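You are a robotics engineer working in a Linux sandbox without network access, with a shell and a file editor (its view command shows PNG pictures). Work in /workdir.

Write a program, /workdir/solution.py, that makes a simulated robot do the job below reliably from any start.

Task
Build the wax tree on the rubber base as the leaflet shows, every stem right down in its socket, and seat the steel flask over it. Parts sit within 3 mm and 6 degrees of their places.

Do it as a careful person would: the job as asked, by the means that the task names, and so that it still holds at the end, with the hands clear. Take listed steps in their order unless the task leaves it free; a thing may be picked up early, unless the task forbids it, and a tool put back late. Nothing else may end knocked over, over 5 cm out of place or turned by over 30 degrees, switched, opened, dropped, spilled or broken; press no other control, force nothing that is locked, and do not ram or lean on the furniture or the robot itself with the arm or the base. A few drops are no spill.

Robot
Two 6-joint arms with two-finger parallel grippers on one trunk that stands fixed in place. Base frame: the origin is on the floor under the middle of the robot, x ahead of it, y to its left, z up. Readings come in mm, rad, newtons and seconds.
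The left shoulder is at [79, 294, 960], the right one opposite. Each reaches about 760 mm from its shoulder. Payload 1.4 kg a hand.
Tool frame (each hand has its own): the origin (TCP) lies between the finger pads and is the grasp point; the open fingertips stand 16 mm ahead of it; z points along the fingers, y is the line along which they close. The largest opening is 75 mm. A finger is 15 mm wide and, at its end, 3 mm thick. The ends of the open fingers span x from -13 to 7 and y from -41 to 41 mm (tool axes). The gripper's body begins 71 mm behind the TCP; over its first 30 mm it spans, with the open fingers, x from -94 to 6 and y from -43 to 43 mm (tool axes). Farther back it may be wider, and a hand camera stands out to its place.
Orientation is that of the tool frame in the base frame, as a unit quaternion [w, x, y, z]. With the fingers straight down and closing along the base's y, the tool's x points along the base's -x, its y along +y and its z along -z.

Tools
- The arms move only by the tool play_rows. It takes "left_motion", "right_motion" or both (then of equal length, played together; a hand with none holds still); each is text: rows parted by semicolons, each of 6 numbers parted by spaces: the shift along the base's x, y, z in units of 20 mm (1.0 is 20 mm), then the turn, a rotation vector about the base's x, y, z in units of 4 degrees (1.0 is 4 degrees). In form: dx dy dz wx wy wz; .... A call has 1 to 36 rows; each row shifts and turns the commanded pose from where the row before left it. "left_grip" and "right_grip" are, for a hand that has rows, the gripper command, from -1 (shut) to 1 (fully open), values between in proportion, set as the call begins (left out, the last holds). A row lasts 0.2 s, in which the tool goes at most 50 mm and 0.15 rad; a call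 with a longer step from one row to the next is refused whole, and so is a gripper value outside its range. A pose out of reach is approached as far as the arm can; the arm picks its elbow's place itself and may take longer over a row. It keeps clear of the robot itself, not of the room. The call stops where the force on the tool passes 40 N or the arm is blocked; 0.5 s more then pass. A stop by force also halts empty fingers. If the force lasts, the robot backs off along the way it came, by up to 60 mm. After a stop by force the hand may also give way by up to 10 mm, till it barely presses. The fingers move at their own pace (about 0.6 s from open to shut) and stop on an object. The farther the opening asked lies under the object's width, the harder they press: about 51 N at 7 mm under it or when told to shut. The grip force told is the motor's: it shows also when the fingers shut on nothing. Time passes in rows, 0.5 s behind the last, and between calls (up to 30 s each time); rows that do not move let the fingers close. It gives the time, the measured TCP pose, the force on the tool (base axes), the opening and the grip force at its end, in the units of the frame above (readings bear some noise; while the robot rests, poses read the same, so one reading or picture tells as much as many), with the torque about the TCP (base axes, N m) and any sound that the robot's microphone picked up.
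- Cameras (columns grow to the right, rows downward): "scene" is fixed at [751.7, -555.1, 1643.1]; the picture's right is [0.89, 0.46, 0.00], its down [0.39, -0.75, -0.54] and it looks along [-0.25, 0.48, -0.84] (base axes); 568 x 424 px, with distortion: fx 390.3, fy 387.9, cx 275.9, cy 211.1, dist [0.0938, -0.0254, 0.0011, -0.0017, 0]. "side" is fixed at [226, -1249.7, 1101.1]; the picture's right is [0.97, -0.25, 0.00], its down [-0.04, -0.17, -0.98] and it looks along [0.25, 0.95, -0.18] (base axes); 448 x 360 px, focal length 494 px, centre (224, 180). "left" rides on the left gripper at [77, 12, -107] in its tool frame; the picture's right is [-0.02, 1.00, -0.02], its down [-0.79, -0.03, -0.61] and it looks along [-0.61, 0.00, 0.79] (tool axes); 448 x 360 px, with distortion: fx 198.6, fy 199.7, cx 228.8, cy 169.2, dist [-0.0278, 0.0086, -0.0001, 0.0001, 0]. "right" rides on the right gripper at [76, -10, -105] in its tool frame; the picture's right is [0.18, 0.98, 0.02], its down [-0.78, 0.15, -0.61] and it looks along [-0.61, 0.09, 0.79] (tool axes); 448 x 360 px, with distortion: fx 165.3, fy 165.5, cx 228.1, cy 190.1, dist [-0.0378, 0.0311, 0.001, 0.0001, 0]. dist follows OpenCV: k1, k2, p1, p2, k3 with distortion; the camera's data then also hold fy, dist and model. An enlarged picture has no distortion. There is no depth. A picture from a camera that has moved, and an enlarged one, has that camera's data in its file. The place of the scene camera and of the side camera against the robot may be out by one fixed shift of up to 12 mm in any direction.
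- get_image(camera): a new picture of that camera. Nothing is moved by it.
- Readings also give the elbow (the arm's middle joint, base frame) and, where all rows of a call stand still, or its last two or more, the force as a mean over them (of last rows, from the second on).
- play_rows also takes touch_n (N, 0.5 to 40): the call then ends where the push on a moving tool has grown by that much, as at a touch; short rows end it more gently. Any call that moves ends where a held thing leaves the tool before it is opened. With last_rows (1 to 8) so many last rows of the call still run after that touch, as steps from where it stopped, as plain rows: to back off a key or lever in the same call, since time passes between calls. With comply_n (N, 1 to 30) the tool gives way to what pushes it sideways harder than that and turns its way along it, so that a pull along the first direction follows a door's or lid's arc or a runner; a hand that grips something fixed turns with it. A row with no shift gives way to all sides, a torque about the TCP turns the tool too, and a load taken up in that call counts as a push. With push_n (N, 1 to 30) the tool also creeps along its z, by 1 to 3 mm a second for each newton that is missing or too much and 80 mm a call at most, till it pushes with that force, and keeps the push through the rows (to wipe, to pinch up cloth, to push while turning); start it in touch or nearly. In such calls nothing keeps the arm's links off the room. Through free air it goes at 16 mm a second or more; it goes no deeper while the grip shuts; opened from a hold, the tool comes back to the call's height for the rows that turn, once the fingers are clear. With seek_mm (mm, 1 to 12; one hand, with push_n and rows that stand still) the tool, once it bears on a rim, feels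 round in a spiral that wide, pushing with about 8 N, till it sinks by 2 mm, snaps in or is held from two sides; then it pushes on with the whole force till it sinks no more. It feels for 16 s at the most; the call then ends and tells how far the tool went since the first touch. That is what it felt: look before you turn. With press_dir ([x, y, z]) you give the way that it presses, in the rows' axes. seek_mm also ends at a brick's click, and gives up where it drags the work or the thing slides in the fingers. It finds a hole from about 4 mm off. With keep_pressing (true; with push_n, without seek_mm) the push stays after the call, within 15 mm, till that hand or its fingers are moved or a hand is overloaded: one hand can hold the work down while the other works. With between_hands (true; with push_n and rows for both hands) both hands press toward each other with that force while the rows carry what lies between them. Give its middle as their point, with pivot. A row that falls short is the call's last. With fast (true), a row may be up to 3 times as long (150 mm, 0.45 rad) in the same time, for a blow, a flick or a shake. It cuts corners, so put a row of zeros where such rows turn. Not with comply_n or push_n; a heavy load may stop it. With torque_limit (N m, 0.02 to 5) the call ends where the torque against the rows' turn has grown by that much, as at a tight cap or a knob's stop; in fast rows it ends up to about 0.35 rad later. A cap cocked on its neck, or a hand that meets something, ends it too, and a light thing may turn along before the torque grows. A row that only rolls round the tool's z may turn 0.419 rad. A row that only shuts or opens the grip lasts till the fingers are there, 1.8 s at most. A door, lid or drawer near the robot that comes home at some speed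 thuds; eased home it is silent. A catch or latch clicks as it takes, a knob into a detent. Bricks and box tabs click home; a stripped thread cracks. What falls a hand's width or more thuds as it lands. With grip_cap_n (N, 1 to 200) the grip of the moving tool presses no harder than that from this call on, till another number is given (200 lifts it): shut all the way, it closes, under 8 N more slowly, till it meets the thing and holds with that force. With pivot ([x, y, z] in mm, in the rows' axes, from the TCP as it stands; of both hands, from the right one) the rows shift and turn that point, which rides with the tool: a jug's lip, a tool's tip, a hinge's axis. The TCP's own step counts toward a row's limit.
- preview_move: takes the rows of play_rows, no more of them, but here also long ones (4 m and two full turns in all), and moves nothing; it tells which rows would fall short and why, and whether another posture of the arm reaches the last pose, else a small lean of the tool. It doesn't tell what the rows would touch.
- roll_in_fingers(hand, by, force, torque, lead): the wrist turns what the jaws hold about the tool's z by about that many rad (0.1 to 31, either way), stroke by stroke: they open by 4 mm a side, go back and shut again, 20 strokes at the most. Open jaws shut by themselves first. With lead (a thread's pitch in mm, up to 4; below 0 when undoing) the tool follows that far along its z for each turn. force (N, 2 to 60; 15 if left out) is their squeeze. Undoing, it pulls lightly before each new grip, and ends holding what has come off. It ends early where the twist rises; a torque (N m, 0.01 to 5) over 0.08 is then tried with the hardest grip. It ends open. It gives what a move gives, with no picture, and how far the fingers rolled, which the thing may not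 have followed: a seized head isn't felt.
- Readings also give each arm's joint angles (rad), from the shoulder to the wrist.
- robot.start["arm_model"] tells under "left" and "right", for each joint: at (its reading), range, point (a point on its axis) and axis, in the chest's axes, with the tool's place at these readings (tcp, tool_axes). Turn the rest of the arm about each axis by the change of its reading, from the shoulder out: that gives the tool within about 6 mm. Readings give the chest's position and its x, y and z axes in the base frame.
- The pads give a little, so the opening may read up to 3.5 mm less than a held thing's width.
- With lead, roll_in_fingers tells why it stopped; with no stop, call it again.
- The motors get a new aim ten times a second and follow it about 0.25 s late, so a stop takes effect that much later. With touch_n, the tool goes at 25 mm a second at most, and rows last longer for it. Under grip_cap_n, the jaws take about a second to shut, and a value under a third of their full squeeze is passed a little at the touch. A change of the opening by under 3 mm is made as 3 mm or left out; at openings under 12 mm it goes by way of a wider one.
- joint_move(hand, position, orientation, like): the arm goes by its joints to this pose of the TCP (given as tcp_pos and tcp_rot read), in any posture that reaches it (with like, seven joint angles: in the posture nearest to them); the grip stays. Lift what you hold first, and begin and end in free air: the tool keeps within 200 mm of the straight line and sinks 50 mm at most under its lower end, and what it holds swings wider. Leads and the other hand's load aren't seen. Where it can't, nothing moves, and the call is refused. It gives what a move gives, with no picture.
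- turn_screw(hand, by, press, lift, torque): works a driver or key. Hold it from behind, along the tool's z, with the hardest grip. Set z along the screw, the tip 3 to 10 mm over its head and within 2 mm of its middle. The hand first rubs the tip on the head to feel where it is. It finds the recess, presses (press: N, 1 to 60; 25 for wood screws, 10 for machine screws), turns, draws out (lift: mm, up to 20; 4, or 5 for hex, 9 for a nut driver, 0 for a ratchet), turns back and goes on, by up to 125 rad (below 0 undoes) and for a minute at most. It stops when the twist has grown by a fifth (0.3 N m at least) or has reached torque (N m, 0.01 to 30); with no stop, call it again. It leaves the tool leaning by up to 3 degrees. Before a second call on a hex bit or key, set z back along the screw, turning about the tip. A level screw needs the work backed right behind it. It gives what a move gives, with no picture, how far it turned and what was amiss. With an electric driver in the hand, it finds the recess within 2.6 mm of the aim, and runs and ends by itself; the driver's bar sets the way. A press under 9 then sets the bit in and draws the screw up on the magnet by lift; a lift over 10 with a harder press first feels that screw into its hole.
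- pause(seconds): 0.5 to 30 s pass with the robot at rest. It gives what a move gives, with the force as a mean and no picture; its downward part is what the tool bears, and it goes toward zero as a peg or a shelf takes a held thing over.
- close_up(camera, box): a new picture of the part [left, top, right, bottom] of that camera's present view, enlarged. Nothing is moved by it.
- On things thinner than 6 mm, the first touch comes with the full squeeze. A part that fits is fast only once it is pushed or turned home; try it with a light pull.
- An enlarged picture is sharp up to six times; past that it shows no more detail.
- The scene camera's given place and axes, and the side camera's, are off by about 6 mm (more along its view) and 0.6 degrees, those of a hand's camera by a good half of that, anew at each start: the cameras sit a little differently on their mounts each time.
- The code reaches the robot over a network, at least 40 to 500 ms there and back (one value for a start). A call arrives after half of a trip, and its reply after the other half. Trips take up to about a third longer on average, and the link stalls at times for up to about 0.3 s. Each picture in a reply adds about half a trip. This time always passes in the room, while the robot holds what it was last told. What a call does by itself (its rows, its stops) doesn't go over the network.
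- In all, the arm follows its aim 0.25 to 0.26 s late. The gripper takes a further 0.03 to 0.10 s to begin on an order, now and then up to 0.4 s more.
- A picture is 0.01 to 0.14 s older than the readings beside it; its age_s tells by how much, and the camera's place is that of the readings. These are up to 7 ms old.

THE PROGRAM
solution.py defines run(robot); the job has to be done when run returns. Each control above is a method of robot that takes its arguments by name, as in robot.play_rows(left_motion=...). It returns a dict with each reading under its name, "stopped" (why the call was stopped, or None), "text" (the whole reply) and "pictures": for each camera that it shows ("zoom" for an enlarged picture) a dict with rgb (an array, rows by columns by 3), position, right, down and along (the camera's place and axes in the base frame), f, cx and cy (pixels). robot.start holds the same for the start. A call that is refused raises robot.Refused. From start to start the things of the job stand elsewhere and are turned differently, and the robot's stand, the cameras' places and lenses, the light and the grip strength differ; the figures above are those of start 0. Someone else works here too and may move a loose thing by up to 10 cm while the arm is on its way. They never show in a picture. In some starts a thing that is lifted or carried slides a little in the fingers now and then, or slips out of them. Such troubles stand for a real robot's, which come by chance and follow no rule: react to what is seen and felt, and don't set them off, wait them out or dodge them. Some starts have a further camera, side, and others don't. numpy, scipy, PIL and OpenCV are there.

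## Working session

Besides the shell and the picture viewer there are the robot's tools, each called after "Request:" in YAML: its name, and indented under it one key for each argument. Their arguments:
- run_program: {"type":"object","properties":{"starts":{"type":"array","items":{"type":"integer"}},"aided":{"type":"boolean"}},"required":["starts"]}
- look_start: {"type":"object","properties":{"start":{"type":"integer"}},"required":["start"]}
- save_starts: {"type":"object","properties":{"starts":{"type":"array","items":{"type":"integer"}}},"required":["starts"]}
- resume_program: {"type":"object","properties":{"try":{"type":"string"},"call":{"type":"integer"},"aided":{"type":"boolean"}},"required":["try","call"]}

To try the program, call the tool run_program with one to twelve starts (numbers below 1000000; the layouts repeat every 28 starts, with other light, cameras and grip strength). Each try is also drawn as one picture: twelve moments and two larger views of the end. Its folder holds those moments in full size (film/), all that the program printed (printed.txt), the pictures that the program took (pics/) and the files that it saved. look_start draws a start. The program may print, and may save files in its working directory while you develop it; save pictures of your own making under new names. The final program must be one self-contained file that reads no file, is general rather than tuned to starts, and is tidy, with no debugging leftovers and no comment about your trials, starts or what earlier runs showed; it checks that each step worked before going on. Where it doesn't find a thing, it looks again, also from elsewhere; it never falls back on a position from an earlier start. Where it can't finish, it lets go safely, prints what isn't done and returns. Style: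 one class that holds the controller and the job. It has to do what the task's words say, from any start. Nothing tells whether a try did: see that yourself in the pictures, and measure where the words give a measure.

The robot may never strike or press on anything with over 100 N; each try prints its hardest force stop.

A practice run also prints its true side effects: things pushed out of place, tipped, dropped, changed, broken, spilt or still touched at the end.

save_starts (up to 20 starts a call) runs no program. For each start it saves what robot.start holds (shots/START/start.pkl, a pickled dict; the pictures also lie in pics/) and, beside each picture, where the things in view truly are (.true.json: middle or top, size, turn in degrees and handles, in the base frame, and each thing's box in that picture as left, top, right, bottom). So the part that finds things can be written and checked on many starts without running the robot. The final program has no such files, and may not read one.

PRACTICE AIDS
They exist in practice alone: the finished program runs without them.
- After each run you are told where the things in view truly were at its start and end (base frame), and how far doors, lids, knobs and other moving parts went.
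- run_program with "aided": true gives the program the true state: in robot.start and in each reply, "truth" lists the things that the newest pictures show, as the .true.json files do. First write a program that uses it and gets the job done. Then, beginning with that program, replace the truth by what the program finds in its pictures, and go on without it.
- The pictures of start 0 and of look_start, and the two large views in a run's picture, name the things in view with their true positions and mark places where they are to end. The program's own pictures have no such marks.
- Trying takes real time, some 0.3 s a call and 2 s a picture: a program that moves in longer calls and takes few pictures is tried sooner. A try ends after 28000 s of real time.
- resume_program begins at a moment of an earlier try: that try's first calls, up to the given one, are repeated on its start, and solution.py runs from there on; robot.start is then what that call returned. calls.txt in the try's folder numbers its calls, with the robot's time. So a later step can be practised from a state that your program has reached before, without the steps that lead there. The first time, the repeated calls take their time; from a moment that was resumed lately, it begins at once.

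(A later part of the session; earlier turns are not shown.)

```bash
cd /workdir && cp src_065/*.py src/ && cat src/a_geom.py | sed -n 60,152p && cat src/c_vision.py; python3 -c "import black" ; python3 -c "import yapf"; python3 --version
```

```text
def difference(A, B):
    """The nudge that takes A to B."""
    T = inverse(A) @ B
    return np.r_[T[:3, 3], rotvec(T)]


def adjoint(T):
    R = T[:3, :3]
    return np.block([[R, skew(T[:3, 3]) @ R], [np.zeros((3, 3)), R]])


def between(A, B, share):
    """The pose that lies this share of the straight way from A to B."""
    R = turn(share * rotvec(B @ inverse(A)))[:3, :3] @ A[:3, :3]
    return pose(R, A[:3, 3] + share * (B[:3, 3] - A[:3, 3]))


def gap(A, B):
    """Distance (mm) and angle (rad) between two poses."""
    return np.linalg.norm(A[:3, 3] - B[:3, 3]), np.linalg.norm(rotvec(A @ inverse(B)))


def spread(mm, degrees, T=np.eye(4)):
    """Covariance of a pose T from its standard deviations along and about the axes that T is given in."""
    root = np.kron(np.eye(2), T[:3, :3].T) * np.r_[np.ones(3) * mm, np.ones(3) * degrees * DEG]
    return root @ root.T


# ---------------------------------------------------------------- shapes

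def loft(loops, hollow=False):
    """Closed surface through loops of points: capped, or joined end to end if hollow."""
    loops = np.asarray(loops, float)
    k, n = loops.shape[:2]
    faces = []
    for a, i in itertools.product(range(k if hollow else k - 1), range(n)):
        b, j = (a + 1) % k, (i + 1) % n
        faces += [(a * n + i, a * n + j, b * n + j), (a * n + i, b * n + j, b * n + i)]
    if not hollow:
        last = (k - 1) * n
        for i in range(1, n - 1):
            faces += [(0, i + 1, i), (last, last + i, last + i + 1)]
    points, faces = loops.reshape(-1, 3), np.array(faces)
    return points, faces if np.linalg.det(points[faces]).sum() > 0 else faces[:, ::-1]


def lathe(profile, sides, T=np.eye(4), hollow=False, oval=1.0):
    """A (radius, height) profile turned about z. With 4 sides the radius is half a square's width."""
    angle = (np.arange(sides) + 0.5) * 2 * np.pi / sides
    circle = np.c_[np.cos(angle), oval * np.sin(angle), 0 * angle] / np.cos(np.pi / sides) ** (1 if sides == 4 else 0.5)
    return loft([apply(T, r * circle + z * Z) for r, z in profile], hollow)


def cuboid(low, high):
    corners = [(low[0], low[1]), (high[0], low[1]), (high[0], high[1]), (low[0], high[1])]
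    return loft([[(x, y, z) for x, y in corners] for z in (low[2], high[2])])


def mesh(*solids):
    """Joins solids and lists each edge with its two faces."""
    starts = np.cumsum([0] + [len(points) for points, _ in solids])
    points = np.vstack([points for points, _ in solids])
    faces = np.vstack([faces + start for (_, faces), start in zip(solids, starts)])
    corners = points[faces]
    normals = unit(np.cross(corners[:, 1] - corners[:, 0], corners[:, 2] - corners[:, 0]))
    owner = {(f[i], f[(i + 1) % 3]): k for k, f in enumerate(faces.tolist()) for i in range(3)}
    edges = np.array([(a, b, k, owner[b, a]) for (a, b), k in owner.items() if a < b])
    bend = np.sum(normals[edges[:, 2]] * normals[edges[:, 3]], axis=1)
    edges, bend = edges[bend < 0.99999], bend[bend < 0.99999]
    middle = (points.min(0) + points.max(0)) / 2
    return Record(points=points, faces=faces, normals=normals, edges=edges, sharp=bend < np.cos(38 * DEG),
                  middle=middle, radius=np.linalg.norm(points - middle, axis=1).max())


@functools.lru_cache
def studs(shape, spacing):
    """Points spread evenly over a shape's surface."""
    points = [shape.points]
    for corners in shape.points[shape.faces]:
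        n = int(np.ptp(corners, axis=0).max() / spacing * 1.5) + 1
        points.append(np.array([(i, j, n - i - j) for i in range(n + 1) for j in range(n + 1 - i)]) @ corners / n)
    points = np.vstack(points)
    points = points[np.argsort(-np.linalg.norm(points - shape.middle, axis=1))]
    tree, keep = KDTree(points), np.ones(len(points), bool)
    for i, point in enumerate(points):
        if keep[i]:
            keep[tree.query_ball_point(point, 0.8 * spacing)] = False
            keep[i] = True
    return points[keep]


# ---------------------------------------------------------------- finding a shape's pose in a picture

GLARE = 0.25  # pixels by which a bright background eats into an outline


def lens_of(picture):
    return Record(f=picture["f"], centre=np.array([picture["cx"], picture["cy"]]) - 0.5,
                  size=np.array(picture["rgb"].shape[1::-1]))


def view_of(picture, camera, scale=1):
    lens = lens_of(picture)
    rgb = cv2.resize(picture["rgb"], None, fx=scale, fy=scale, interpolation=cv2.INTER_AREA if scale < 1 else cv2.INTER_LINEAR)
    return Record(f=scale * lens.f, centre=scale * (lens.centre + 0.5) - 0.5, size=np.array(rgb.shape[1::-1]),
                  image=cv2.GaussianBlur(rgb.astype(np.float32), (0, 0), 0.7),
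                  rgb=rgb,  # DEV
                  picture=picture, camera=camera, tints={}, fields={})


def tint(view, colour):
    """How much each pixel looks like a wax colour: above 0 where it does."""
    if colour not in view.tints:
        r, g, b = np.moveaxis(np.log(view.image + 12), 2, 0)
        view.tints[colour] = {"red": lambda: r - g - np.maximum(0.26 + 0.8 * (b - g), np.clip(0.23 + 0.7 * (g - b), 0.3, 0.52)),
                              "green": lambda: np.minimum(g - r - 0.3, 2 * (g - b)),
                              "blue": lambda: np.minimum(np.minimum(b - g - 0.12, b - r - 0.35), 2 * (g - r)),
                              "purple": lambda: np.minimum(b - g - 0.15, 2 * (r - g))}[colour]()
    return view.tints[colour]


def pixels(view, points):
    """Where points, given in the camera's frame, show in the picture."""
    return view.f * points[..., :2] / np.maximum(points[..., 2:], 1.0) + view.centre


def in_view(view, points, border=0.0):
    uv = pixels(view, points) / view.size
    return (points[..., 2] > 30) & ((uv > border) & (uv < 1 - border)).all(-1)


def shows_colour(view, colour, points):
    column, row = np.clip(np.rint(pixels(view, points)), 0, view.size - 1).astype(int).T
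    return tint(view, colour)[row, column] > -0.05


def rays(view, uv):
    xy = (np.atleast_2d(uv) - view.centre) / view.f
    return np.c_[xy, np.ones(len(xy))]


def first_hits(triangles, directions):
    """For each ray from the origin, one over how far along it the first triangle is met; 0 for none."""
    planes = np.cross(np.roll(triangles, -1, 1), np.roll(triangles, -2, 1))
    volume = np.sum(planes[:, 0] * triangles[:, 0], axis=1)
    facing = volume < -1e-6
    a, b, c = np.moveaxis(planes[facing] / volume[facing, None, None], 1, 0).astype(np.float32) @ directions.T.astype(np.float32)
    return np.where((a >= 0) & (b >= 0) & (c >= 0), a + b + c, 0).max(0, initial=0)


def nearness(triangles, directions):
    """For each ray of a camera the inverse depth of the first triangle that it meets, 0 for none."""
    ahead = triangles[..., 2].min(1) > 1
    flat = triangles[..., :2] / np.maximum(triangles[..., 2:], 1)
    beside = ((flat.min(1) > directions[:, :2].max(0)) | (flat.max(1) < directions[:, :2].min(0))).any(1)
    return first_hits(triangles[~(ahead & beside)], directions)


def visible_share(points, eyes, scenery):
    """For each of many eyes, the share of some points that the scenery does not hide."""
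    triangles = np.vstack([apply(item.T, item.shape.points)[item.shape.faces] for item in scenery])
    return np.mean([first_hits(triangles - point, eyes - point) < 1 for point in points], axis=0)


def nearest_few(points, focus):
    return points[np.argsort(np.linalg.norm(points - focus, axis=1))[np.arange(9) ** 2]]


def occluders(scenery, eye, middle, radius, colour=None):
    """Triangles, in the frame of a camera at eye, of what shows near a ball; and whether they have this colour."""
    back = inverse(eye)
    centres = apply(back, [middle] + [item.middle for item in scenery])
    cones = np.arcsin(np.minimum(np.array([radius] + [item.radius for item in scenery]) / np.linalg.norm(centres, axis=1), 1))
    near = np.arccos(np.clip(unit(centres) @ unit(centres[0]), -1, 1)) < cones + cones[0]
    return [(apply(back @ item.T, item.shape.points)[item.shape.faces], item.colour == colour)
            for item in itertools.compress(scenery, near[1:])]


def prop(shape, T, colour="", owner=None):
    """An item of scenery: something that may hide a thing."""
    return Record(shape=shape, T=T, colour=colour, owner=owner, middle=apply(T, shape.middle),
                  radius=shape.radius * np.linalg.norm(T[:3, 0]))


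def contour(view, shape, T, others=(), creases=True, step=3.0):
    """Points along the visible edges of a shape at pose T in the camera's frame.

    others lists (triangles, has the same colour) of what else is in view. Points of the outline,
    where the colour ends, are told from those on inner edges; their normals point outwards.
    A face that is seen at a glancing angle mirrors the room, so its colour can't be counted on.
    """
    points = apply(T, shape.points)
    facing = -np.sum((shape.normals @ T[:3, :3].T) * unit(points[shape.faces[:, 0]]), axis=1)
    left, right = facing[shape.edges[:, 2:]].T > 0
    mirrors = (facing > 0) & (facing < 0.4)
    glancing = mirrors[shape.edges[:, 2:]].any(1) & shape.sharp
    chosen = ((left != right) | (left & shape.sharp & (creases | glancing))) & (points[shape.edges[:, :2], 2].min(1) > 20)
    ends = np.where(left[chosen, None], shape.edges[chosen, :2], shape.edges[chosen, 1::-1])
    along = np.diff(pixels(view, points[ends]), axis=1)[:, 0]
    length = np.linalg.norm(along, axis=1)
    total = np.cumsum(length)
    marks = np.arange(step / 2, length.sum() - 1e-6, max(min(step, length.sum() / 120), 1.2, length.sum() / 900))
    index = np.searchsorted(total, marks)
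    share = ((total[index] - marks) / length[index])[:, None]
    ends, glancing = ends[index], glancing[chosen][index]
    local = share * shape.points[ends[:, 0]] + (1 - share) * shape.points[ends[:, 1]]
    normal = unit(along[index][:, ::-1] * [-1, 1])
    seen = apply(T, local)
    uv = pixels(view, seen)
    keep = ((uv > 3) & (uv < view.size - 4)).all(1)
    outline = np.zeros(len(uv), bool)
    if keep.any():
        probes = rays(view, np.vstack([uv[keep] + k * normal[keep] for k in (0.3, 2.5, -2.5)]))
        limit = 1 / (seen[keep, 2] - 0.6)
        own = nearness(points[shape.faces], probes[:2 * keep.sum()]).reshape(2, -1)
        visible, free = own[0] < limit, own[1] == 0
        for triangles, alike in others:
            near = nearness(triangles, probes).reshape(3, -1)
            visible &= near.max(0) < limit
            free &= (near[1] == 0) | (not alike)
        outline[keep] = free
        glancing[keep] |= free & (nearness(points[shape.faces[mirrors & (facing < 0.3)]], probes[2 * keep.sum():]) > 0)
        keep[keep] = visible & (free | creases | glancing[keep])
    return Record(local=local[keep], uv=uv[keep], normal=normal[keep], outline=outline[keep], glancing=glancing[keep],
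                  ends=ends[keep], share=share[keep],  # DEV
                  )


def image_motion(view, T, local):
    """How the pixels of a shape's points move with a nudge of its pose: (points, 2, 6)."""
    seen = apply(T, local)
    lens = np.zeros((len(seen), 2, 3))
    lens[:, 0, 0] = lens[:, 1, 1] = 1
    lens[:, :, 2] = -seen[:, :2] / seen[:, 2:]
    sliding = (lens * (view.f / seen[:, 2, None, None])) @ T[:3, :3]
    return np.concatenate([sliding, np.cross(local[:, None], sliding)], axis=2)


def find_edges(view, colour, edge, reach):
    """For each contour point: how far along its normal the picture has that edge, and whether it has one."""
    steps = np.arange(-reach - 3, reach + 3.1, 0.5)
    grid = (edge.uv[:, None] + steps[:, None] * edge.normal[:, None]).astype(np.float32)

    def sample(image):
        return cv2.remap(image, grid, None, cv2.INTER_CUBIC, borderMode=cv2.BORDER_REPLICATE)

    colours = sample(view.image)
    change = (colours[:, 7:-3] - colours[:, 3:-7]) / (colours[:, 5:-5].mean(2, keepdims=True) + 25)
    strength = np.linalg.norm(change, axis=2)
    worth = np.minimum(strength / 0.25, 1) * (strength > 0.05)
    if colour == "black":
        worth[edge.outline] *= (change[edge.outline].sum(2) > 0.2) * np.minimum(colours[edge.outline, 10:].mean(2) / 140, 1) ** 2
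    elif colour == "grey":
        worth[edge.outline] *= np.where(change[edge.outline].max(2) > 0.06, 1, 0.3)
    elif colour != "steel":
        wax = sample(tint(view, colour))
        inside, outside = wax[:, :-10], wax[:, 10:]
        ends_here = (inside - outside > 0.06) & (outside < 0.05) & (inside + 0.6 * np.maximum(inside - outside - 0.1, 0) > -0.3)
        may_end = (outside < 0.05) & (np.maximum.accumulate(inside, axis=1) > outside + 0.03)
        worth[edge.outline] *= np.where(edge.glancing[:, None], may_end, ends_here * np.minimum(inside - outside, 0.4))[edge.outline]
    before, here, after = strength[:, :-2], strength[:, 1:-1], strength[:, 2:]
    steps = steps[6:-6]
    worth = worth[:, 1:-1] * ((here >= before) & (here > after)) * np.exp(-0.5 * (steps / reach) ** 2)
    pick = np.arange(len(worth)), worth.argmax(1)
    curve = np.minimum(before[pick] - 2 * here[pick] + after[pick], -1e-6)
    return steps[pick[1]] + np.clip(0.25 * (before[pick] - after[pick]) / curve, -0.3, 0.3), worth[pick] > 0


def fit_pose(view, kind, guess, doubt, others=(), twist=np.zeros(6), first_reach=9):
    """Pulls a shape's edges onto those of the picture, starting from a guess with covariance doubt.

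    The fit's proof is 1 if a ring's stem shows where it should, and -1 if only the rest of the ring does.
    """
    state = np.r_[twist, 0.0]  # the last entry is how much the lens fattens the outline
    prior = np.zeros((7, 7))
    prior[:6, :6], prior[6, 6] = doubt, 0.25 ** 2
    for reach in [reach for reach in (20, 14, 9, 5, 3, 2, 1.5) if reach <= first_reach]:
        T = nudge(guess, state[:6])
        edge = contour(view, kind.shape, T, [(triangles * T[2, 3] / guess[2, 3], alike) for triangles, alike in others], reach <= 3 or kind.colour == "steel")
        if len(edge.uv) < 15:
            return None
        offset, found = find_edges(view, kind.colour, edge, reach)
        target = edge.uv + (offset + GLARE * edge.outline)[:, None] * edge.normal
        for width in (1.0, 0.6, 0.35, 0.3):
            T = nudge(guess, state[:6])
            slope = np.c_[np.einsum("ni,nij->nj", edge.normal, image_motion(view, T, edge.local)), edge.outline]
            miss = np.sum((target - pixels(view, apply(T, edge.local))) * edge.normal, 1) - state[6] * edge.outline
            weight = found / (1 + (miss / (width * reach)) ** 2) ** 2 / max(1.0, reach / 3) ** 2
            weight *= np.where(edge.outline, 1.0, 0.5)
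            info = slope.T @ (weight[:, None] * slope)
            state = prior @ np.linalg.solve(np.eye(7) + info @ prior, slope.T @ (weight * miss) + info @ state)
    good = found & (np.abs(miss) < 1.0)
    judged = edge.outline if edge.outline.sum() >= 15 and kind.colour != "steel" else np.ones_like(good)
    tip = judged & (edge.local[:, 2] < kind.stem)  # the stem alone tells how a ring is turned
    stem = found[tip] | shows_colour(view, kind.colour, apply(T, edge.local[tip] * Z)) if tip.any() else found[tip]
    body, stem_share = np.sum(good & judged & ~tip) / max(np.sum(judged & ~tip), 1), (stem.sum() + 3) / (len(stem) + 3)
    quality = min(good[judged].mean(), 0.3 + stem_share)
    proof = int(stem.sum() >= 6 and stem_share > 0.55) - int(len(stem) >= 12 and stem.mean() < 0.2 and body > 0.72)
    return Record(twist=state[:6], T=nudge(guess, state[:6]), support=good.sum(), quality=quality, proof=proof,
                  score=quality + good.mean() + 0.15 * proof,
                  stem=stem, guess=guess,  # DEV
                  edge=edge, target=target, good=good, weight=weight, miss=miss, slope=slope, bias=state[6],  # DEV
                  info=info[:6, :6] - np.outer(info[6, :6], info[6, :6]) / (info[6, 6] + 1 / prior[6, 6]))


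def plain_area(view, rows, columns, hue_weight):
    """Mask of the area without edges in which most of some pixels lie."""
    smooth = cv2.GaussianBlur(view.image, (0, 0), 2)
    shade = np.dstack([np.log(smooth + 15), cv2.GaussianBlur(np.log(smooth + 80) @ np.float32([-hue_weight, hue_weight, 0]), (0, 0), 2.5)])
    slopes = np.hypot(cv2.Sobel(shade, cv2.CV_32F, 1, 0), cv2.Sobel(shade, cv2.CV_32F, 0, 1)) / 8
    ridges = slopes[..., 3] * (slopes[..., 3] > 0.7 * cv2.dilate(slopes[..., 3], np.ones((7, 7))))
    slope = np.maximum(np.linalg.norm(slopes[..., :3], axis=2), ridges)
    areas = cv2.connectedComponents(cv2.erode((slope < 0.014).astype(np.uint8), np.ones((7, 7))), connectivity=4)[1]
    chosen = 1 + np.bincount(areas[rows, columns], minlength=2)[1:].argmax()
    return cv2.dilate((areas == chosen).astype(np.uint8), np.ones((13, 13)))


def edge_field(view, colour):
    """The direction of the picture's outlines at half size; for steel, as the doubled angle."""
    if colour not in view.fields:
        plain = colour in ("black", "grey", "steel")
        image = np.log(view.image.mean(2) + 20) * -4 if plain else np.clip(4 * tint(view, colour), -0.6, 0.6)
        image = cv2.GaussianBlur(cv2.resize(image, None, fx=0.5, fy=0.5, interpolation=cv2.INTER_AREA), (0, 0), 0.7)
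        field = -(cv2.Sobel(image, cv2.CV_32F, 1, 0) + 1j * cv2.Sobel(image, cv2.CV_32F, 0, 1))
        if colour == "steel":
            field = field ** 2 / (np.abs(field) + 1e-6)
        field /= np.abs(field) + 0.7
        view.fields[colour] = cv2.GaussianBlur(np.dstack([field.real, field.imag]).astype(np.float32), (0, 0), 1.0)
    return view.fields[colour]


def slide_outline(view, kind, guess, doubt, others=()):
    """Slides a shape's outline over the picture; gives the best match and the nudge that explains it."""
    edge = contour(view, kind.shape, guess, others, kind.colour == "steel", step=5.0)
    if len(edge.uv) < 10:
        return -1.0, np.zeros(6)
    motion = image_motion(view, guess, edge.local).mean(0)
    wander = motion @ doubt @ motion.T + 4 * np.eye(2)
    reach = int(min(2 * np.sqrt(wander.diagonal().max()), 130)) + 1
    direction = edge.normal @ [1, 1j]
    direction = direction ** 2 if kind.colour == "steel" else direction * edge.outline / max(edge.outline.mean(), 0.1)
    cell = (edge.uv / 2).astype(int)
    low, high = cell.min(0), cell.max(0) + 1
    template = np.zeros((*(high - low)[::-1], 2), np.float32)
    np.add.at(template, tuple((cell - low).T[::-1]), np.c_[direction.real, direction.imag] / len(cell))
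    field = np.pad(edge_field(view, kind.colour), ((reach, reach + 1), (reach, reach + 1), (0, 0)))
    match = cv2.matchTemplate(field[low[1]:high[1] + 2 * reach, low[0]:high[0] + 2 * reach], template, cv2.TM_CCORR)
    moves = 2.0 * np.dstack(np.meshgrid(*[np.arange(-reach, reach + 1)] * 2)).reshape(-1, 2)
    match = match.ravel() - 0.008 * np.sum(moves @ np.linalg.inv(wander) * moves, axis=1)
    return match.max(), doubt @ motion.T @ np.linalg.solve(wander, moves[match.argmax()])


def search_pose(view, kind, guesses, doubt, others=(), tries=3):
    """The best fit of a shape among several guesses at its pose, or None."""
    slid = sorted(((*slide_outline(view, kind, T, doubt, others), T) for T in guesses), key=lambda s: -s[0])
    fits = [fit_pose(view, kind, T, doubt, others, twist) for match, twist, T in slid[:tries] if match > 0.05]
    return max(filter(None, fits), key=lambda fit: fit.score, default=None)


Python 3.13.15Traceback (most recent call last):
  File "<string>", line 1, in <module>
    import black
ModuleNotFoundError: No module named 'black'
Traceback (most recent call last):
  File "<string>", line 1, in <module>
    import yapf
ModuleNotFoundError: No module named 'yapf'
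```

```bash
cd /workdir && python3 final.py && wc -l solution.py && head -60 solution.py && cat final.py
```

```text
unused globals ['run']
unused attrs set() unused methods {'__init__'}
self attrs undefined set()
2430 lines; over 120/130/140/160: 183 113 58 5
2429 solution.py
import contextlib
import copy
import functools
import itertools
import types

import cv2
import numpy as np
from scipy.linalg import block_diag
from scipy.optimize import linear_sum_assignment
from scipy.spatial import ConvexHull, KDTree
from scipy.spatial.transform import Rotation

DEG = np.pi / 180
X, Y, Z = np.eye(3)
Record = type("Record", (types.SimpleNamespace,), {"__eq__": object.__eq__, "__hash__": object.__hash__})


# ---------------------------------------------------------------- rigid motions

def unit(v):
    return v / np.maximum(np.linalg.norm(v, axis=-1, keepdims=True), 1e-12)


def skew(v):
    return np.array([[0, -v[2], v[1]], [v[2], 0, -v[0]], [-v[1], v[0], 0]])


def pose(R=np.eye(3), p=(0, 0, 0)):
    T = np.eye(4)
    T[:3, :3], T[:3, 3] = R, p
    return T


def shift(p):
    return pose(p=p)


def turn(w):
    """The pose that turns by a rotation vector."""
    return pose(cv2.Rodrigues(np.array(w, float))[0])


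def rotvec(T):
    return Rotation.from_matrix(T[..., :3, :3]).as_rotvec()


def inverse(T):
    return np.linalg.inv(T)


def apply(T, points):
    """Points moved by one pose, or by each of several poses."""
    return np.asarray(points) @ np.swapaxes(T[..., :3, :3], -1, -2) + (T[:3, 3] if T.ndim == 2 else T[:, None, :3, 3])


def nudge(T, twist):
    """T moved by a small shift and turn that are given in its own axes."""
    return T @ shift(twist[:3]) @ turn(twist[3:])

import glob,re,ast,collections,sys
text=''.join(open(f).read() for f in sorted(glob.glob('/workdir/src/[a-y]_*.py')))
text=''.join(l for l in text.splitlines(True) if not l.rstrip().endswith('# DEV'))
text=re.sub(r',\n\s+\)\n',')\n',text)
text=re.sub(r'\n+(# -{20,})',r'\n\n\n\1',text); text=re.sub(r'\n+(    # -{20,})',r'\n\n\1',text)
text=text.rstrip()+'\n'
out=sys.argv[1] if len(sys.argv)>1 else '/workdir/solution.py'
open(out,'w').write(text)
tree=ast.parse(text); words=collections.Counter(re.findall(r'[A-Za-z_]\w*',re.sub(r'""".*?"""|#[^\n]*','',text,flags=re.S)))
import builtins,symtable
top=symtable.symtable(text,'s','exec'); defined={s.get_name() for s in top.get_symbols() if s.is_assigned() or s.is_imported() or s.is_namespace()}
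def walk(t):
    for s in t.get_symbols():
        if s.is_global() and s.get_name() not in defined and not hasattr(builtins,s.get_name()): print('UNDEFINED',s.get_name(),t.get_name())
    for c in t.get_children(): walk(c)
walk(top)
print('unused globals',[n for n in defined if words[n]<2])
loads={n.attr for n in ast.walk(tree) if isinstance(n,ast.Attribute) and isinstance(n.ctx,ast.Load)}
stores={n.attr for n in ast.walk(tree) if isinstance(n,ast.Attribute) and isinstance(n.ctx,ast.Store)}|{k.arg for n in ast.walk(tree) if isinstance(n,ast.Call) and getattr(n.func,'id','')=='Record' for k in n.keywords if k.arg}
methods={f.name for c in tree.body if isinstance(c,ast.ClassDef) for f in c.body if isinstance(f,ast.FunctionDef)}
print('unused attrs',stores-loads,'unused methods',methods-loads)
print('self attrs undefined',{n.attr for n in ast.walk(tree) if isinstance(n,ast.Attribute) and getattr(n.value,'id','')=='self'}-stores-methods)
for f in ast.walk(tree):
    if isinstance(f,ast.FunctionDef):
        L={n.id for n in ast.walk(f) if isinstance(n,ast.Name) and isinstance(n.ctx,ast.Load)}|{n.target.id for n in ast.walk(f) if isinstance(n,ast.AugAssign) and isinstance(n.target,ast.Name) and 0}
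        S={n.id for n in ast.walk(f) if isinstance(n,ast.Name) and isinstance(n.ctx,ast.Store)}|{a.arg for a in f.args.args}
        if S-L-{'_','self'}: print('unused in',f.name,S-L-{'_','self'})
n=[len(l) for l in text.split('\n')]; print(len(n),'lines; over 120/130/140/160:',*[sum(k>m for k in n) for m in (120,130,140,160)])
```

```bash
cd /workdir && awk 'length>135{print FILENAME":"FNR": "$0}' src/[a-j]_*.py | grep -v "# DEV$" | cut -c1-230 | head -100
```

```text
src/b_kinds.py:43:         if (points @ tipped.T).max(0).min() > (points @ down).max() - 0.02 and all((twins[:, :3, :3] @ other @ down).max() < 0.95 for other in downs):
src/b_kinds.py:45:             yield rest(pose(Rotation.align_vectors([-Z], [down])[0].as_matrix(), (FALL_HEIGHT + (shape.points @ down).max()) * Z), wobble=8, rise=8)
src/b_kinds.py:59:     kind = Record(name=name, colour=colour, shape=shape, studs=studs(shape, spacing), twins=twins, rests=rests, falls=[*falls(shape, twins), *rolls],
src/b_kinds.py:60:                   squeeze=squeeze, catch=catch, play=play, tip=-length * Z, stem=6.5 - length if length else -np.inf, grips=table(grips))
src/b_kinds.py:65:         way.seen = Record(colour=colour, stem=kind.stem, shape=mesh(*[(np.maximum(points, hidden + 0.01 * points * Z), faces) for points, faces in solids]))
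src/b_kinds.py:83:     grips = pinches([pose()], width, [(5, 14, 0), (10, 11, 0.2), (2.5, 13, 0.1), (0, 15, 0.3), (4, 18, 0.8), (-4, 18, 1.2), (3, 21, 1.8)])
src/b_kinds.py:90:         grips += pinches([place], radius - 7, [(-1, 14, 0.3), (2, 13.8, 0), (5, 14.5, 0.3), (7.8, 13.6, 2)], 1 + 4 * (angle > 30), True, 10.5, hover=9)
src/b_kinds.py:92:     for grip in pinches([stem @ turn(angle * DEG * Y) @ turn(90 * DEG * Z) for angle in (-12, 0, 12)], 3, [(-1, 14.5, 0), (2.5, 14.5, 0), (6, 14.8, 0)],
src/b_kinds.py:94:         grip.T = shift(-np.clip(3.5 + on_pad(apply(inverse(grip.T), solids[0][0])).max(), 0, 2.5) * Z) @ grip.T  # keeps the pads off the ring
src/b_kinds.py:98:     grips += pinches([stem @ turn(angle * DEG * Z) for angle in range(0, 180, 20)], 3, [(1.5, 11, 0)], 1, True, 12, angles=range(0, 360, 15))
src/b_kinds.py:118:              + pinches([shift(30.5 * Z) @ turn(a * DEG * Z) for a in range(0, 90, 15)], 22, [(2, 14, 0)], 3, True, hover=9, angles=np.arange(0, 360, 1.5))
src/b_kinds.py:119:              + pinches([shift(17 * Z) @ turn(a * DEG * X) for a in (90, -90)], HUB_HEIGHT, [(0, 11, 0)], 8, True)  # the last three suit a fallen hub
src/b_kinds.py:128:                 for grip in pinches([shift(z * Z)], 9.9, [(-2, 3, 0), (1, 12, 1.5)], cost)] + pinches([shift(55 * Z)], 9.9, [(1, 13, 0)], 20, True),
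src/b_kinds.py:182:     return mesh(*[loft([[(x, side * (width / 2 + y), z) for x, y in ((7 + margin, inner), (7 + margin, outer), (least, outer), (least, inner))]
src/b_kinds.py:183:                         for (z, least, outer), inner in zip(FINGER + margin * np.array([1, -0.7, 0.3]), hollows)]) for side in (1, -1)])
src/c_vision.py:188:         edge = contour(view, kind.shape, T, [(triangles * T[2, 3] / guess[2, 3], alike) for triangles, alike in others], reach <= 3 or kind.colour == "steel")
src/c_vision.py:218:     shade = np.dstack([np.log(smooth + 15), cv2.GaussianBlur(np.log(smooth + 80) @ np.float32([-hue_weight, hue_weight, 0]), (0, 0), 2.5)])
src/d_arm.py:84:     """Where to aim so that a tool that is held up at T presses on a point with a force. A soft arm does not press the way it is aimed."""
src/d_arm.py:178:     return shift(place) @ turn(yaw * DEG * Z) @ turn(pitch * DEG * Y) @ turn(roll * DEG * X) @ turn(90 * DEG * Y) @ shift([-2.5, 0, -16])
src/d_arm.py:193:         for (far, cost), (pitch, roll) in itertools.product(((13.5, 8), (10.5, 11), (0, 28), (-8, 30)), ((26, 89), (29, 85), (35, 85), (35, 60), (45, 30))):
src/d_arm.py:217:     cost += np.interp(tools[:, 2, 2], (-0.85, -0.5, 0.5), (4, 0, 0), np.inf, np.inf)  # the wrists can't turn the hands to face each other
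src/d_arm.py:239:     """What it costs to seat a part from each grip of a hand, given both hands' fitting costs. Grips that are cheap to take may pass it on."""
src/d_arm.py:272:     heading, out, up, pitch, swing, roll = random.uniform([-1.4, 80, -130, -0.3, -1.2, -1.9], [1.4, 480, 330, 2.1, 1.2, 1.9], (16000, 6)).T
src/d_arm.py:334:     return np.maximum(np.linalg.norm((points - arm.foot)[..., :2], axis=-1) - EASY_REACH, 0) + np.maximum(OFF_TRUNK - points[..., 0], 0)
src/d_arm.py:341:     lines = front[:-25, None] + ((front[25:] - front[:-25]) / (columns[25:] - columns[:-25]))[:, None] * (np.arange(bare.shape[1]) - columns[:-25, None])
src/e_belief.py:14:         self.things = [self.add_frame(Record(kind=kind, found=False, sure=False, checked=False, handled=False, seat=None, seated=False, refits=0),
src/e_belief.py:104:             self.loosen(thing, amount ** 2 * spread((0.8, 0.8, 0.1 * loose), (0.6 * loose, 0.6 * loose, 40 / thing.kind.shape.radius), thing.T))
src/e_belief.py:114:             self.loosen(thing, amount ** 2 * lever @ spread((0.2, 0.2, 0.5), (1.5, 2.5, 1.2) if thing.kind in TIERS else 0.5) @ lever.T)
src/e_belief.py:139:         return self.doubt.copy(), [frame.T for frame in self.frames], [arm.errors.copy() for arm in self.arms], [thing.sure for thing in self.things]
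src/f_look.py:33:         return [item if item.radius > 30 or np.linalg.norm(item.middle - focus) < 70 else prop(BALL, pose(0.8 * item.radius * np.eye(3), item.middle))
src/f_look.py:76:             fits = [fit_pose(view, kind, guess, doubt, *start) for start in ((moved, fit.twist), (others, 0 * fit.twist), (others, 0 * fit.twist, 20))]
src/f_look.py:80:         if not fit or fit.quality < least or fit.support < 20 or fit.twist @ np.linalg.solve(doubt, fit.twist) > (50 if getattr(frame, "sure", True) else 18):
src/f_look.py:128:         points, scores = np.vstack([self.surface(mark) for mark in marks]), np.array([gap(T, poses[0])[1] for T in poses]) * (0.1 - 0.15 * len(marks))
src/f_look.py:131:             fit = search_pose(view, self.looks(mark), [self.relation(mark, view.camera)[0]], spread(5, 4), self.in_the_way(view.camera, mark, mark.kind))
src/f_look.py:151:         poses = [thing.T] + [pads @ turn(angle * DEG * axis) @ inverse(pads) @ thing.T for axis in axes for angle in (-12, 12, -24, 24, -36, 36)]
src/f_look.py:166:         shade = cv2.remap(view.image.mean(2), pixels(view, apply(self.relation(self.base, camera)[0], ring)).astype(np.float32), None, cv2.INTER_CUBIC)
src/f_look.py:204:         lying = [shift(place) @ turn(yaw * Z) @ rest.T for rest in self.rests(kind) if abs(rest.T[2, 2]) < 0.5 for yaw in rest.yaws for place in places]
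src/f_look.py:242:             doubt = rest.doubt * np.outer(*2 * [[0, 0, 0, 1, 1, 1]]) + spread(np.sqrt(self.doubt[2, 2] * (kind.shape.radius / 90) ** 2 + 40), 1)
src/f_look.py:253:         taken += [mistake.place for mistake in self.mistakes if mistake.kind is kind and np.linalg.norm(mistake.witness - eye[:3, 3]) < 40]
src/f_look.py:259:         """Looks at the parts that have shown from one side only. One that does not show from here too, or is counted twice, was a mistake."""
src/f_look.py:263:             if not real or any(other.kind is thing.kind and gap(self.world(other), self.world(thing))[0] < 12 for other in self.known(thing)):
src/f_look.py:318:         sizes = {thing: thing.kind.shape.radius * camera.lens.f / np.linalg.norm(self.relation(thing, camera)[0][:3, 3]) for thing in self.known()}
src/g_move.py:20:         """How deep each set of points reaches into room where something might stand. Few things are tall, so it counts less high up."""
src/g_move.py:34:             near = hand_distance(body, [middle])[:, 0] < np.linalg.norm(points - middle, axis=1).max() + np.where(room > 0, 30, -np.inf)
src/g_move.py:44:         for swerve, height, drawn_in in itertools.product(np.linspace(0, 0.3, 1 if self.is_laden(arm) else 10), (0, 70, 120, 180, 250, 330), (0, 90, 250)):
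src/g_move.py:47:             vias = [raised(arm, end + self.random.normal(0, swerve, 6), self.bench.T[2, 3] + height, drawn_in) for end in (arm.goal, q)]
src/g_move.py:53:                 room = np.minimum(room, np.minimum(nearest.query(low, distance_upper_bound=60)[0] - (18 if self.is_laden(arm) else 4), self.headroom(low)).min(1))
src/g_move.py:85:             self.take_readings(self.robot.joint_move(hand=arm.name, position=reply[f"{arm.name}_tcp_pos"], orientation=reply[f"{arm.name}_tcp_rot"],
src/g_move.py:110:         waves = np.sin(np.pi * share) ** 0.5 * np.array([np.cos(8 * np.pi * share), np.sin(8 * np.pi * share), np.sin(6 * np.pi * share)])
src/g_move.py:111:         self.follow(arm, [joints(arm, nudge(about, np.r_[radius * x, radius * y, 0, 0, 0, twist * z]) @ inverse(about) @ T) for x, y, z in waves.T])
src/g_move.py:132:         own = [prop(shape, pose()) for shape in (fingers(arm.width), fingers(0), PALM_SHAPE)] + [prop(thing.kind.shape, thing.T) for thing in self.carried_by(arm)]
src/g_move.py:137:         cost = np.abs(np.linalg.norm(sight, axis=1) - distance) / 130 + 12 * ~sees + 0.5 * np.abs(q - arm.goal) @ [1, 1, 0.6, 0.3, 0.3, 0.2]
src/h_hand.py:19:         scenery = self.scenery_round(focus) + self.arm_scenery(arm, postures[-1], 2.5) + [prop(thing.kind.shape, T) for thing, T in watched if thing is arm.load]
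src/h_hand.py:23:         self.take_post(arm.other, focus, across, distance, body, groups, scenery, apply(body.T @ arm.load.T, arm.load.kind.studs) if self.is_laden(arm) else ())
src/h_hand.py:77:         tolerance = np.r_[np.array([1.3, 1.8, 1.3]) * max(thing.kind.catch, 1 if grip.width else 1.6), np.full(3, 0.1 if grip.rough else 0.06)]
src/h_hand.py:80:         if np.any(np.abs(miss) > [20, 20, 20, 0.35, 0.35, 0.35]) or not self.has_room(arm, thing, self.world(thing) @ grip.T, grip.width, grip.opening):
src/h_hand.py:96:                 if not hover * grip.width or np.all(np.abs(miss - up * np.clip(up @ miss, -grip.press, 0)) < tolerance * [2, 1.6, 2 + grip.press * (0.25 + 0.1 * attempt), 2, 2, 2]):
src/h_hand.py:159:         self.take_post(arm.other, stem[0], [X, Y], 170, None, 2 * [stem], self.scenery_round(stem[0]) + self.arm_scenery(arm, arm.q, 2.5))
src/h_hand.py:321:         """Pushes a part that hovers over its seat down, circling where it catches. Draws it out again if that fails or the seat gives way."""
src/h_hand.py:326:         while stalls < 3 and max(miss.aside, gap(place, self.world(seat))[0] - 1) < (6.5 if thing.kind is FLASK else 1.5 + thing.kind.catch):
src/i_plan.py:33:         return leeway(arm, q) > -0.05 * slack and self.clearance(bulk(arm, q, width, width + opening), self.obstacles(thing))[0][0] > -0.5 * slack ** 2
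src/i_plan.py:36:         return (45 if thing.kind is FLASK else 30) * Z if thing.parent is self.bench else (thing.seat.clear + 20) * self.world(thing)[:3, 2]
src/i_plan.py:41:         return self.grip_costs(arm, T @ kind.twins[:, None] @ grips.T, grips.width, costs, lift, grips.opening, self.obstacles(thing, *gone), wary=True)
src/i_plan.py:47:         tools, ousted = T @ kind.twins[:, None] @ grips.T, [thing for thing in self.things if thing.seat is seat or thing.kind is kind is BASE]
src/i_plan.py:53:         cost = self.grip_costs(arm, tools, grips.width, np.where(grips.rough, np.inf, 0), (seat.clear + 22) * T[:3, 2], OPEN_TO_LEAVE, obstacles, held)
src/i_plan.py:79:             if (other is not thing and any(self.taking_costs(arm, thing, self.world(thing), self.lift_for(thing), [other]).min() < np.inf for arm in self.arms)
src/i_plan.py:85:         """The cheapest way to pass on what a hand holds, given what each grip costs the other: (cost, the giver's posture, that grip)."""
src/i_plan.py:94:         ease += (offers[:, 2, 3] - self.bench.T[2, 3] - 80) / 150 + 2 * np.exp(-self.room_for()[cells(offers[:, :3, 3])] / 30)  # best low over the bare bench
src/i_plan.py:130:         """The cheapest way to swivel a ring that stands in the rack, best so that its edge comes to face the arm: (cost, arm, prod, push)."""
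src/i_plan.py:134:             costs = self.vary(self.grip_costs(arm, T @ thing.kind.twins[:, None] @ PRODS.T, 0, np.maximum(costs, 0), 0 * Z, 0, self.obstacles(thing), wary=True))
src/i_plan.py:145:             costs = np.where((tools[..., :3, 2] @ unit(pulls[1]) < -0.4) | (tools[..., 2, 2] < -0.8), 0, np.inf)  # a low hand can only pull toward itself
src/i_plan.py:169:         return Record(rest=rest, **vars(make_seat(kind, self.bench, shift(spot - FALL_HEIGHT * (rest in kind.falls) * Z) @ turn(yaw * Z) @ rest.T, 0)))
src/i_plan.py:183:         for spot, (rest, yaw) in itertools.product(self.free_spots(thing, 5), [(rest, yaw) for rest in rests for yaw in rest.yaws[::2]]):
src/j_job.py:58:         return sorted(itertools.filterfalse(self.is_laden, self.arms), key=lambda arm: (bool(arm.load), np.linalg.norm(arm.foot - self.middle(thing))))
src/j_job.py:101:             due = [thing for thing, seen in zip(things, sightings) if seen < (2 if not covered else 1 if self.sits_well(thing, 5) else 3)]
src/j_job.py:105:                                [nearest_few(self.surface(thing), self.middle(thing) + 30 * Z) for thing in due], self.scenery_round(focus))
src/j_job.py:125:         return [ring for T in places for ring in self.known() if ring.kind in TIERS and ring.seat and gap(self.world(ring.seat), T)[0] < 12]
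src/j_job.py:145:         fetching = {arm: sum(min(self.taking_costs(arm, ring, self.world(ring)).min(), 18) / len(racked) for ring in racked) for arm in self.arms}
src/j_job.py:146:         costs = [self.site_cost(make_seat(BASE, self.bench, self.base.T, 0), fetching) - 5] + [self.site_cost(site, fetching) for site in sites]
src/j_job.py:167:         i, j = min(zip(*linear_sum_assignment(costs)), key=lambda pair: costs[pair] - 2 * min(50, *map(np.min, fitting[pair[1]].values())))
src/j_job.py:199:         passing = self.way_to_pass(arm, fitting) if may_pass(arm.load) and direct.min() > PASSING_COST + min(fitting[arm.other].min(), 20) + 4 else (np.inf,)
src/j_job.py:289:         print(f"Not done ({self.troubled or 'no headway'}). Not in place: {', '.join(left)}." if left else "The tree is built and the flask is seated.")
```

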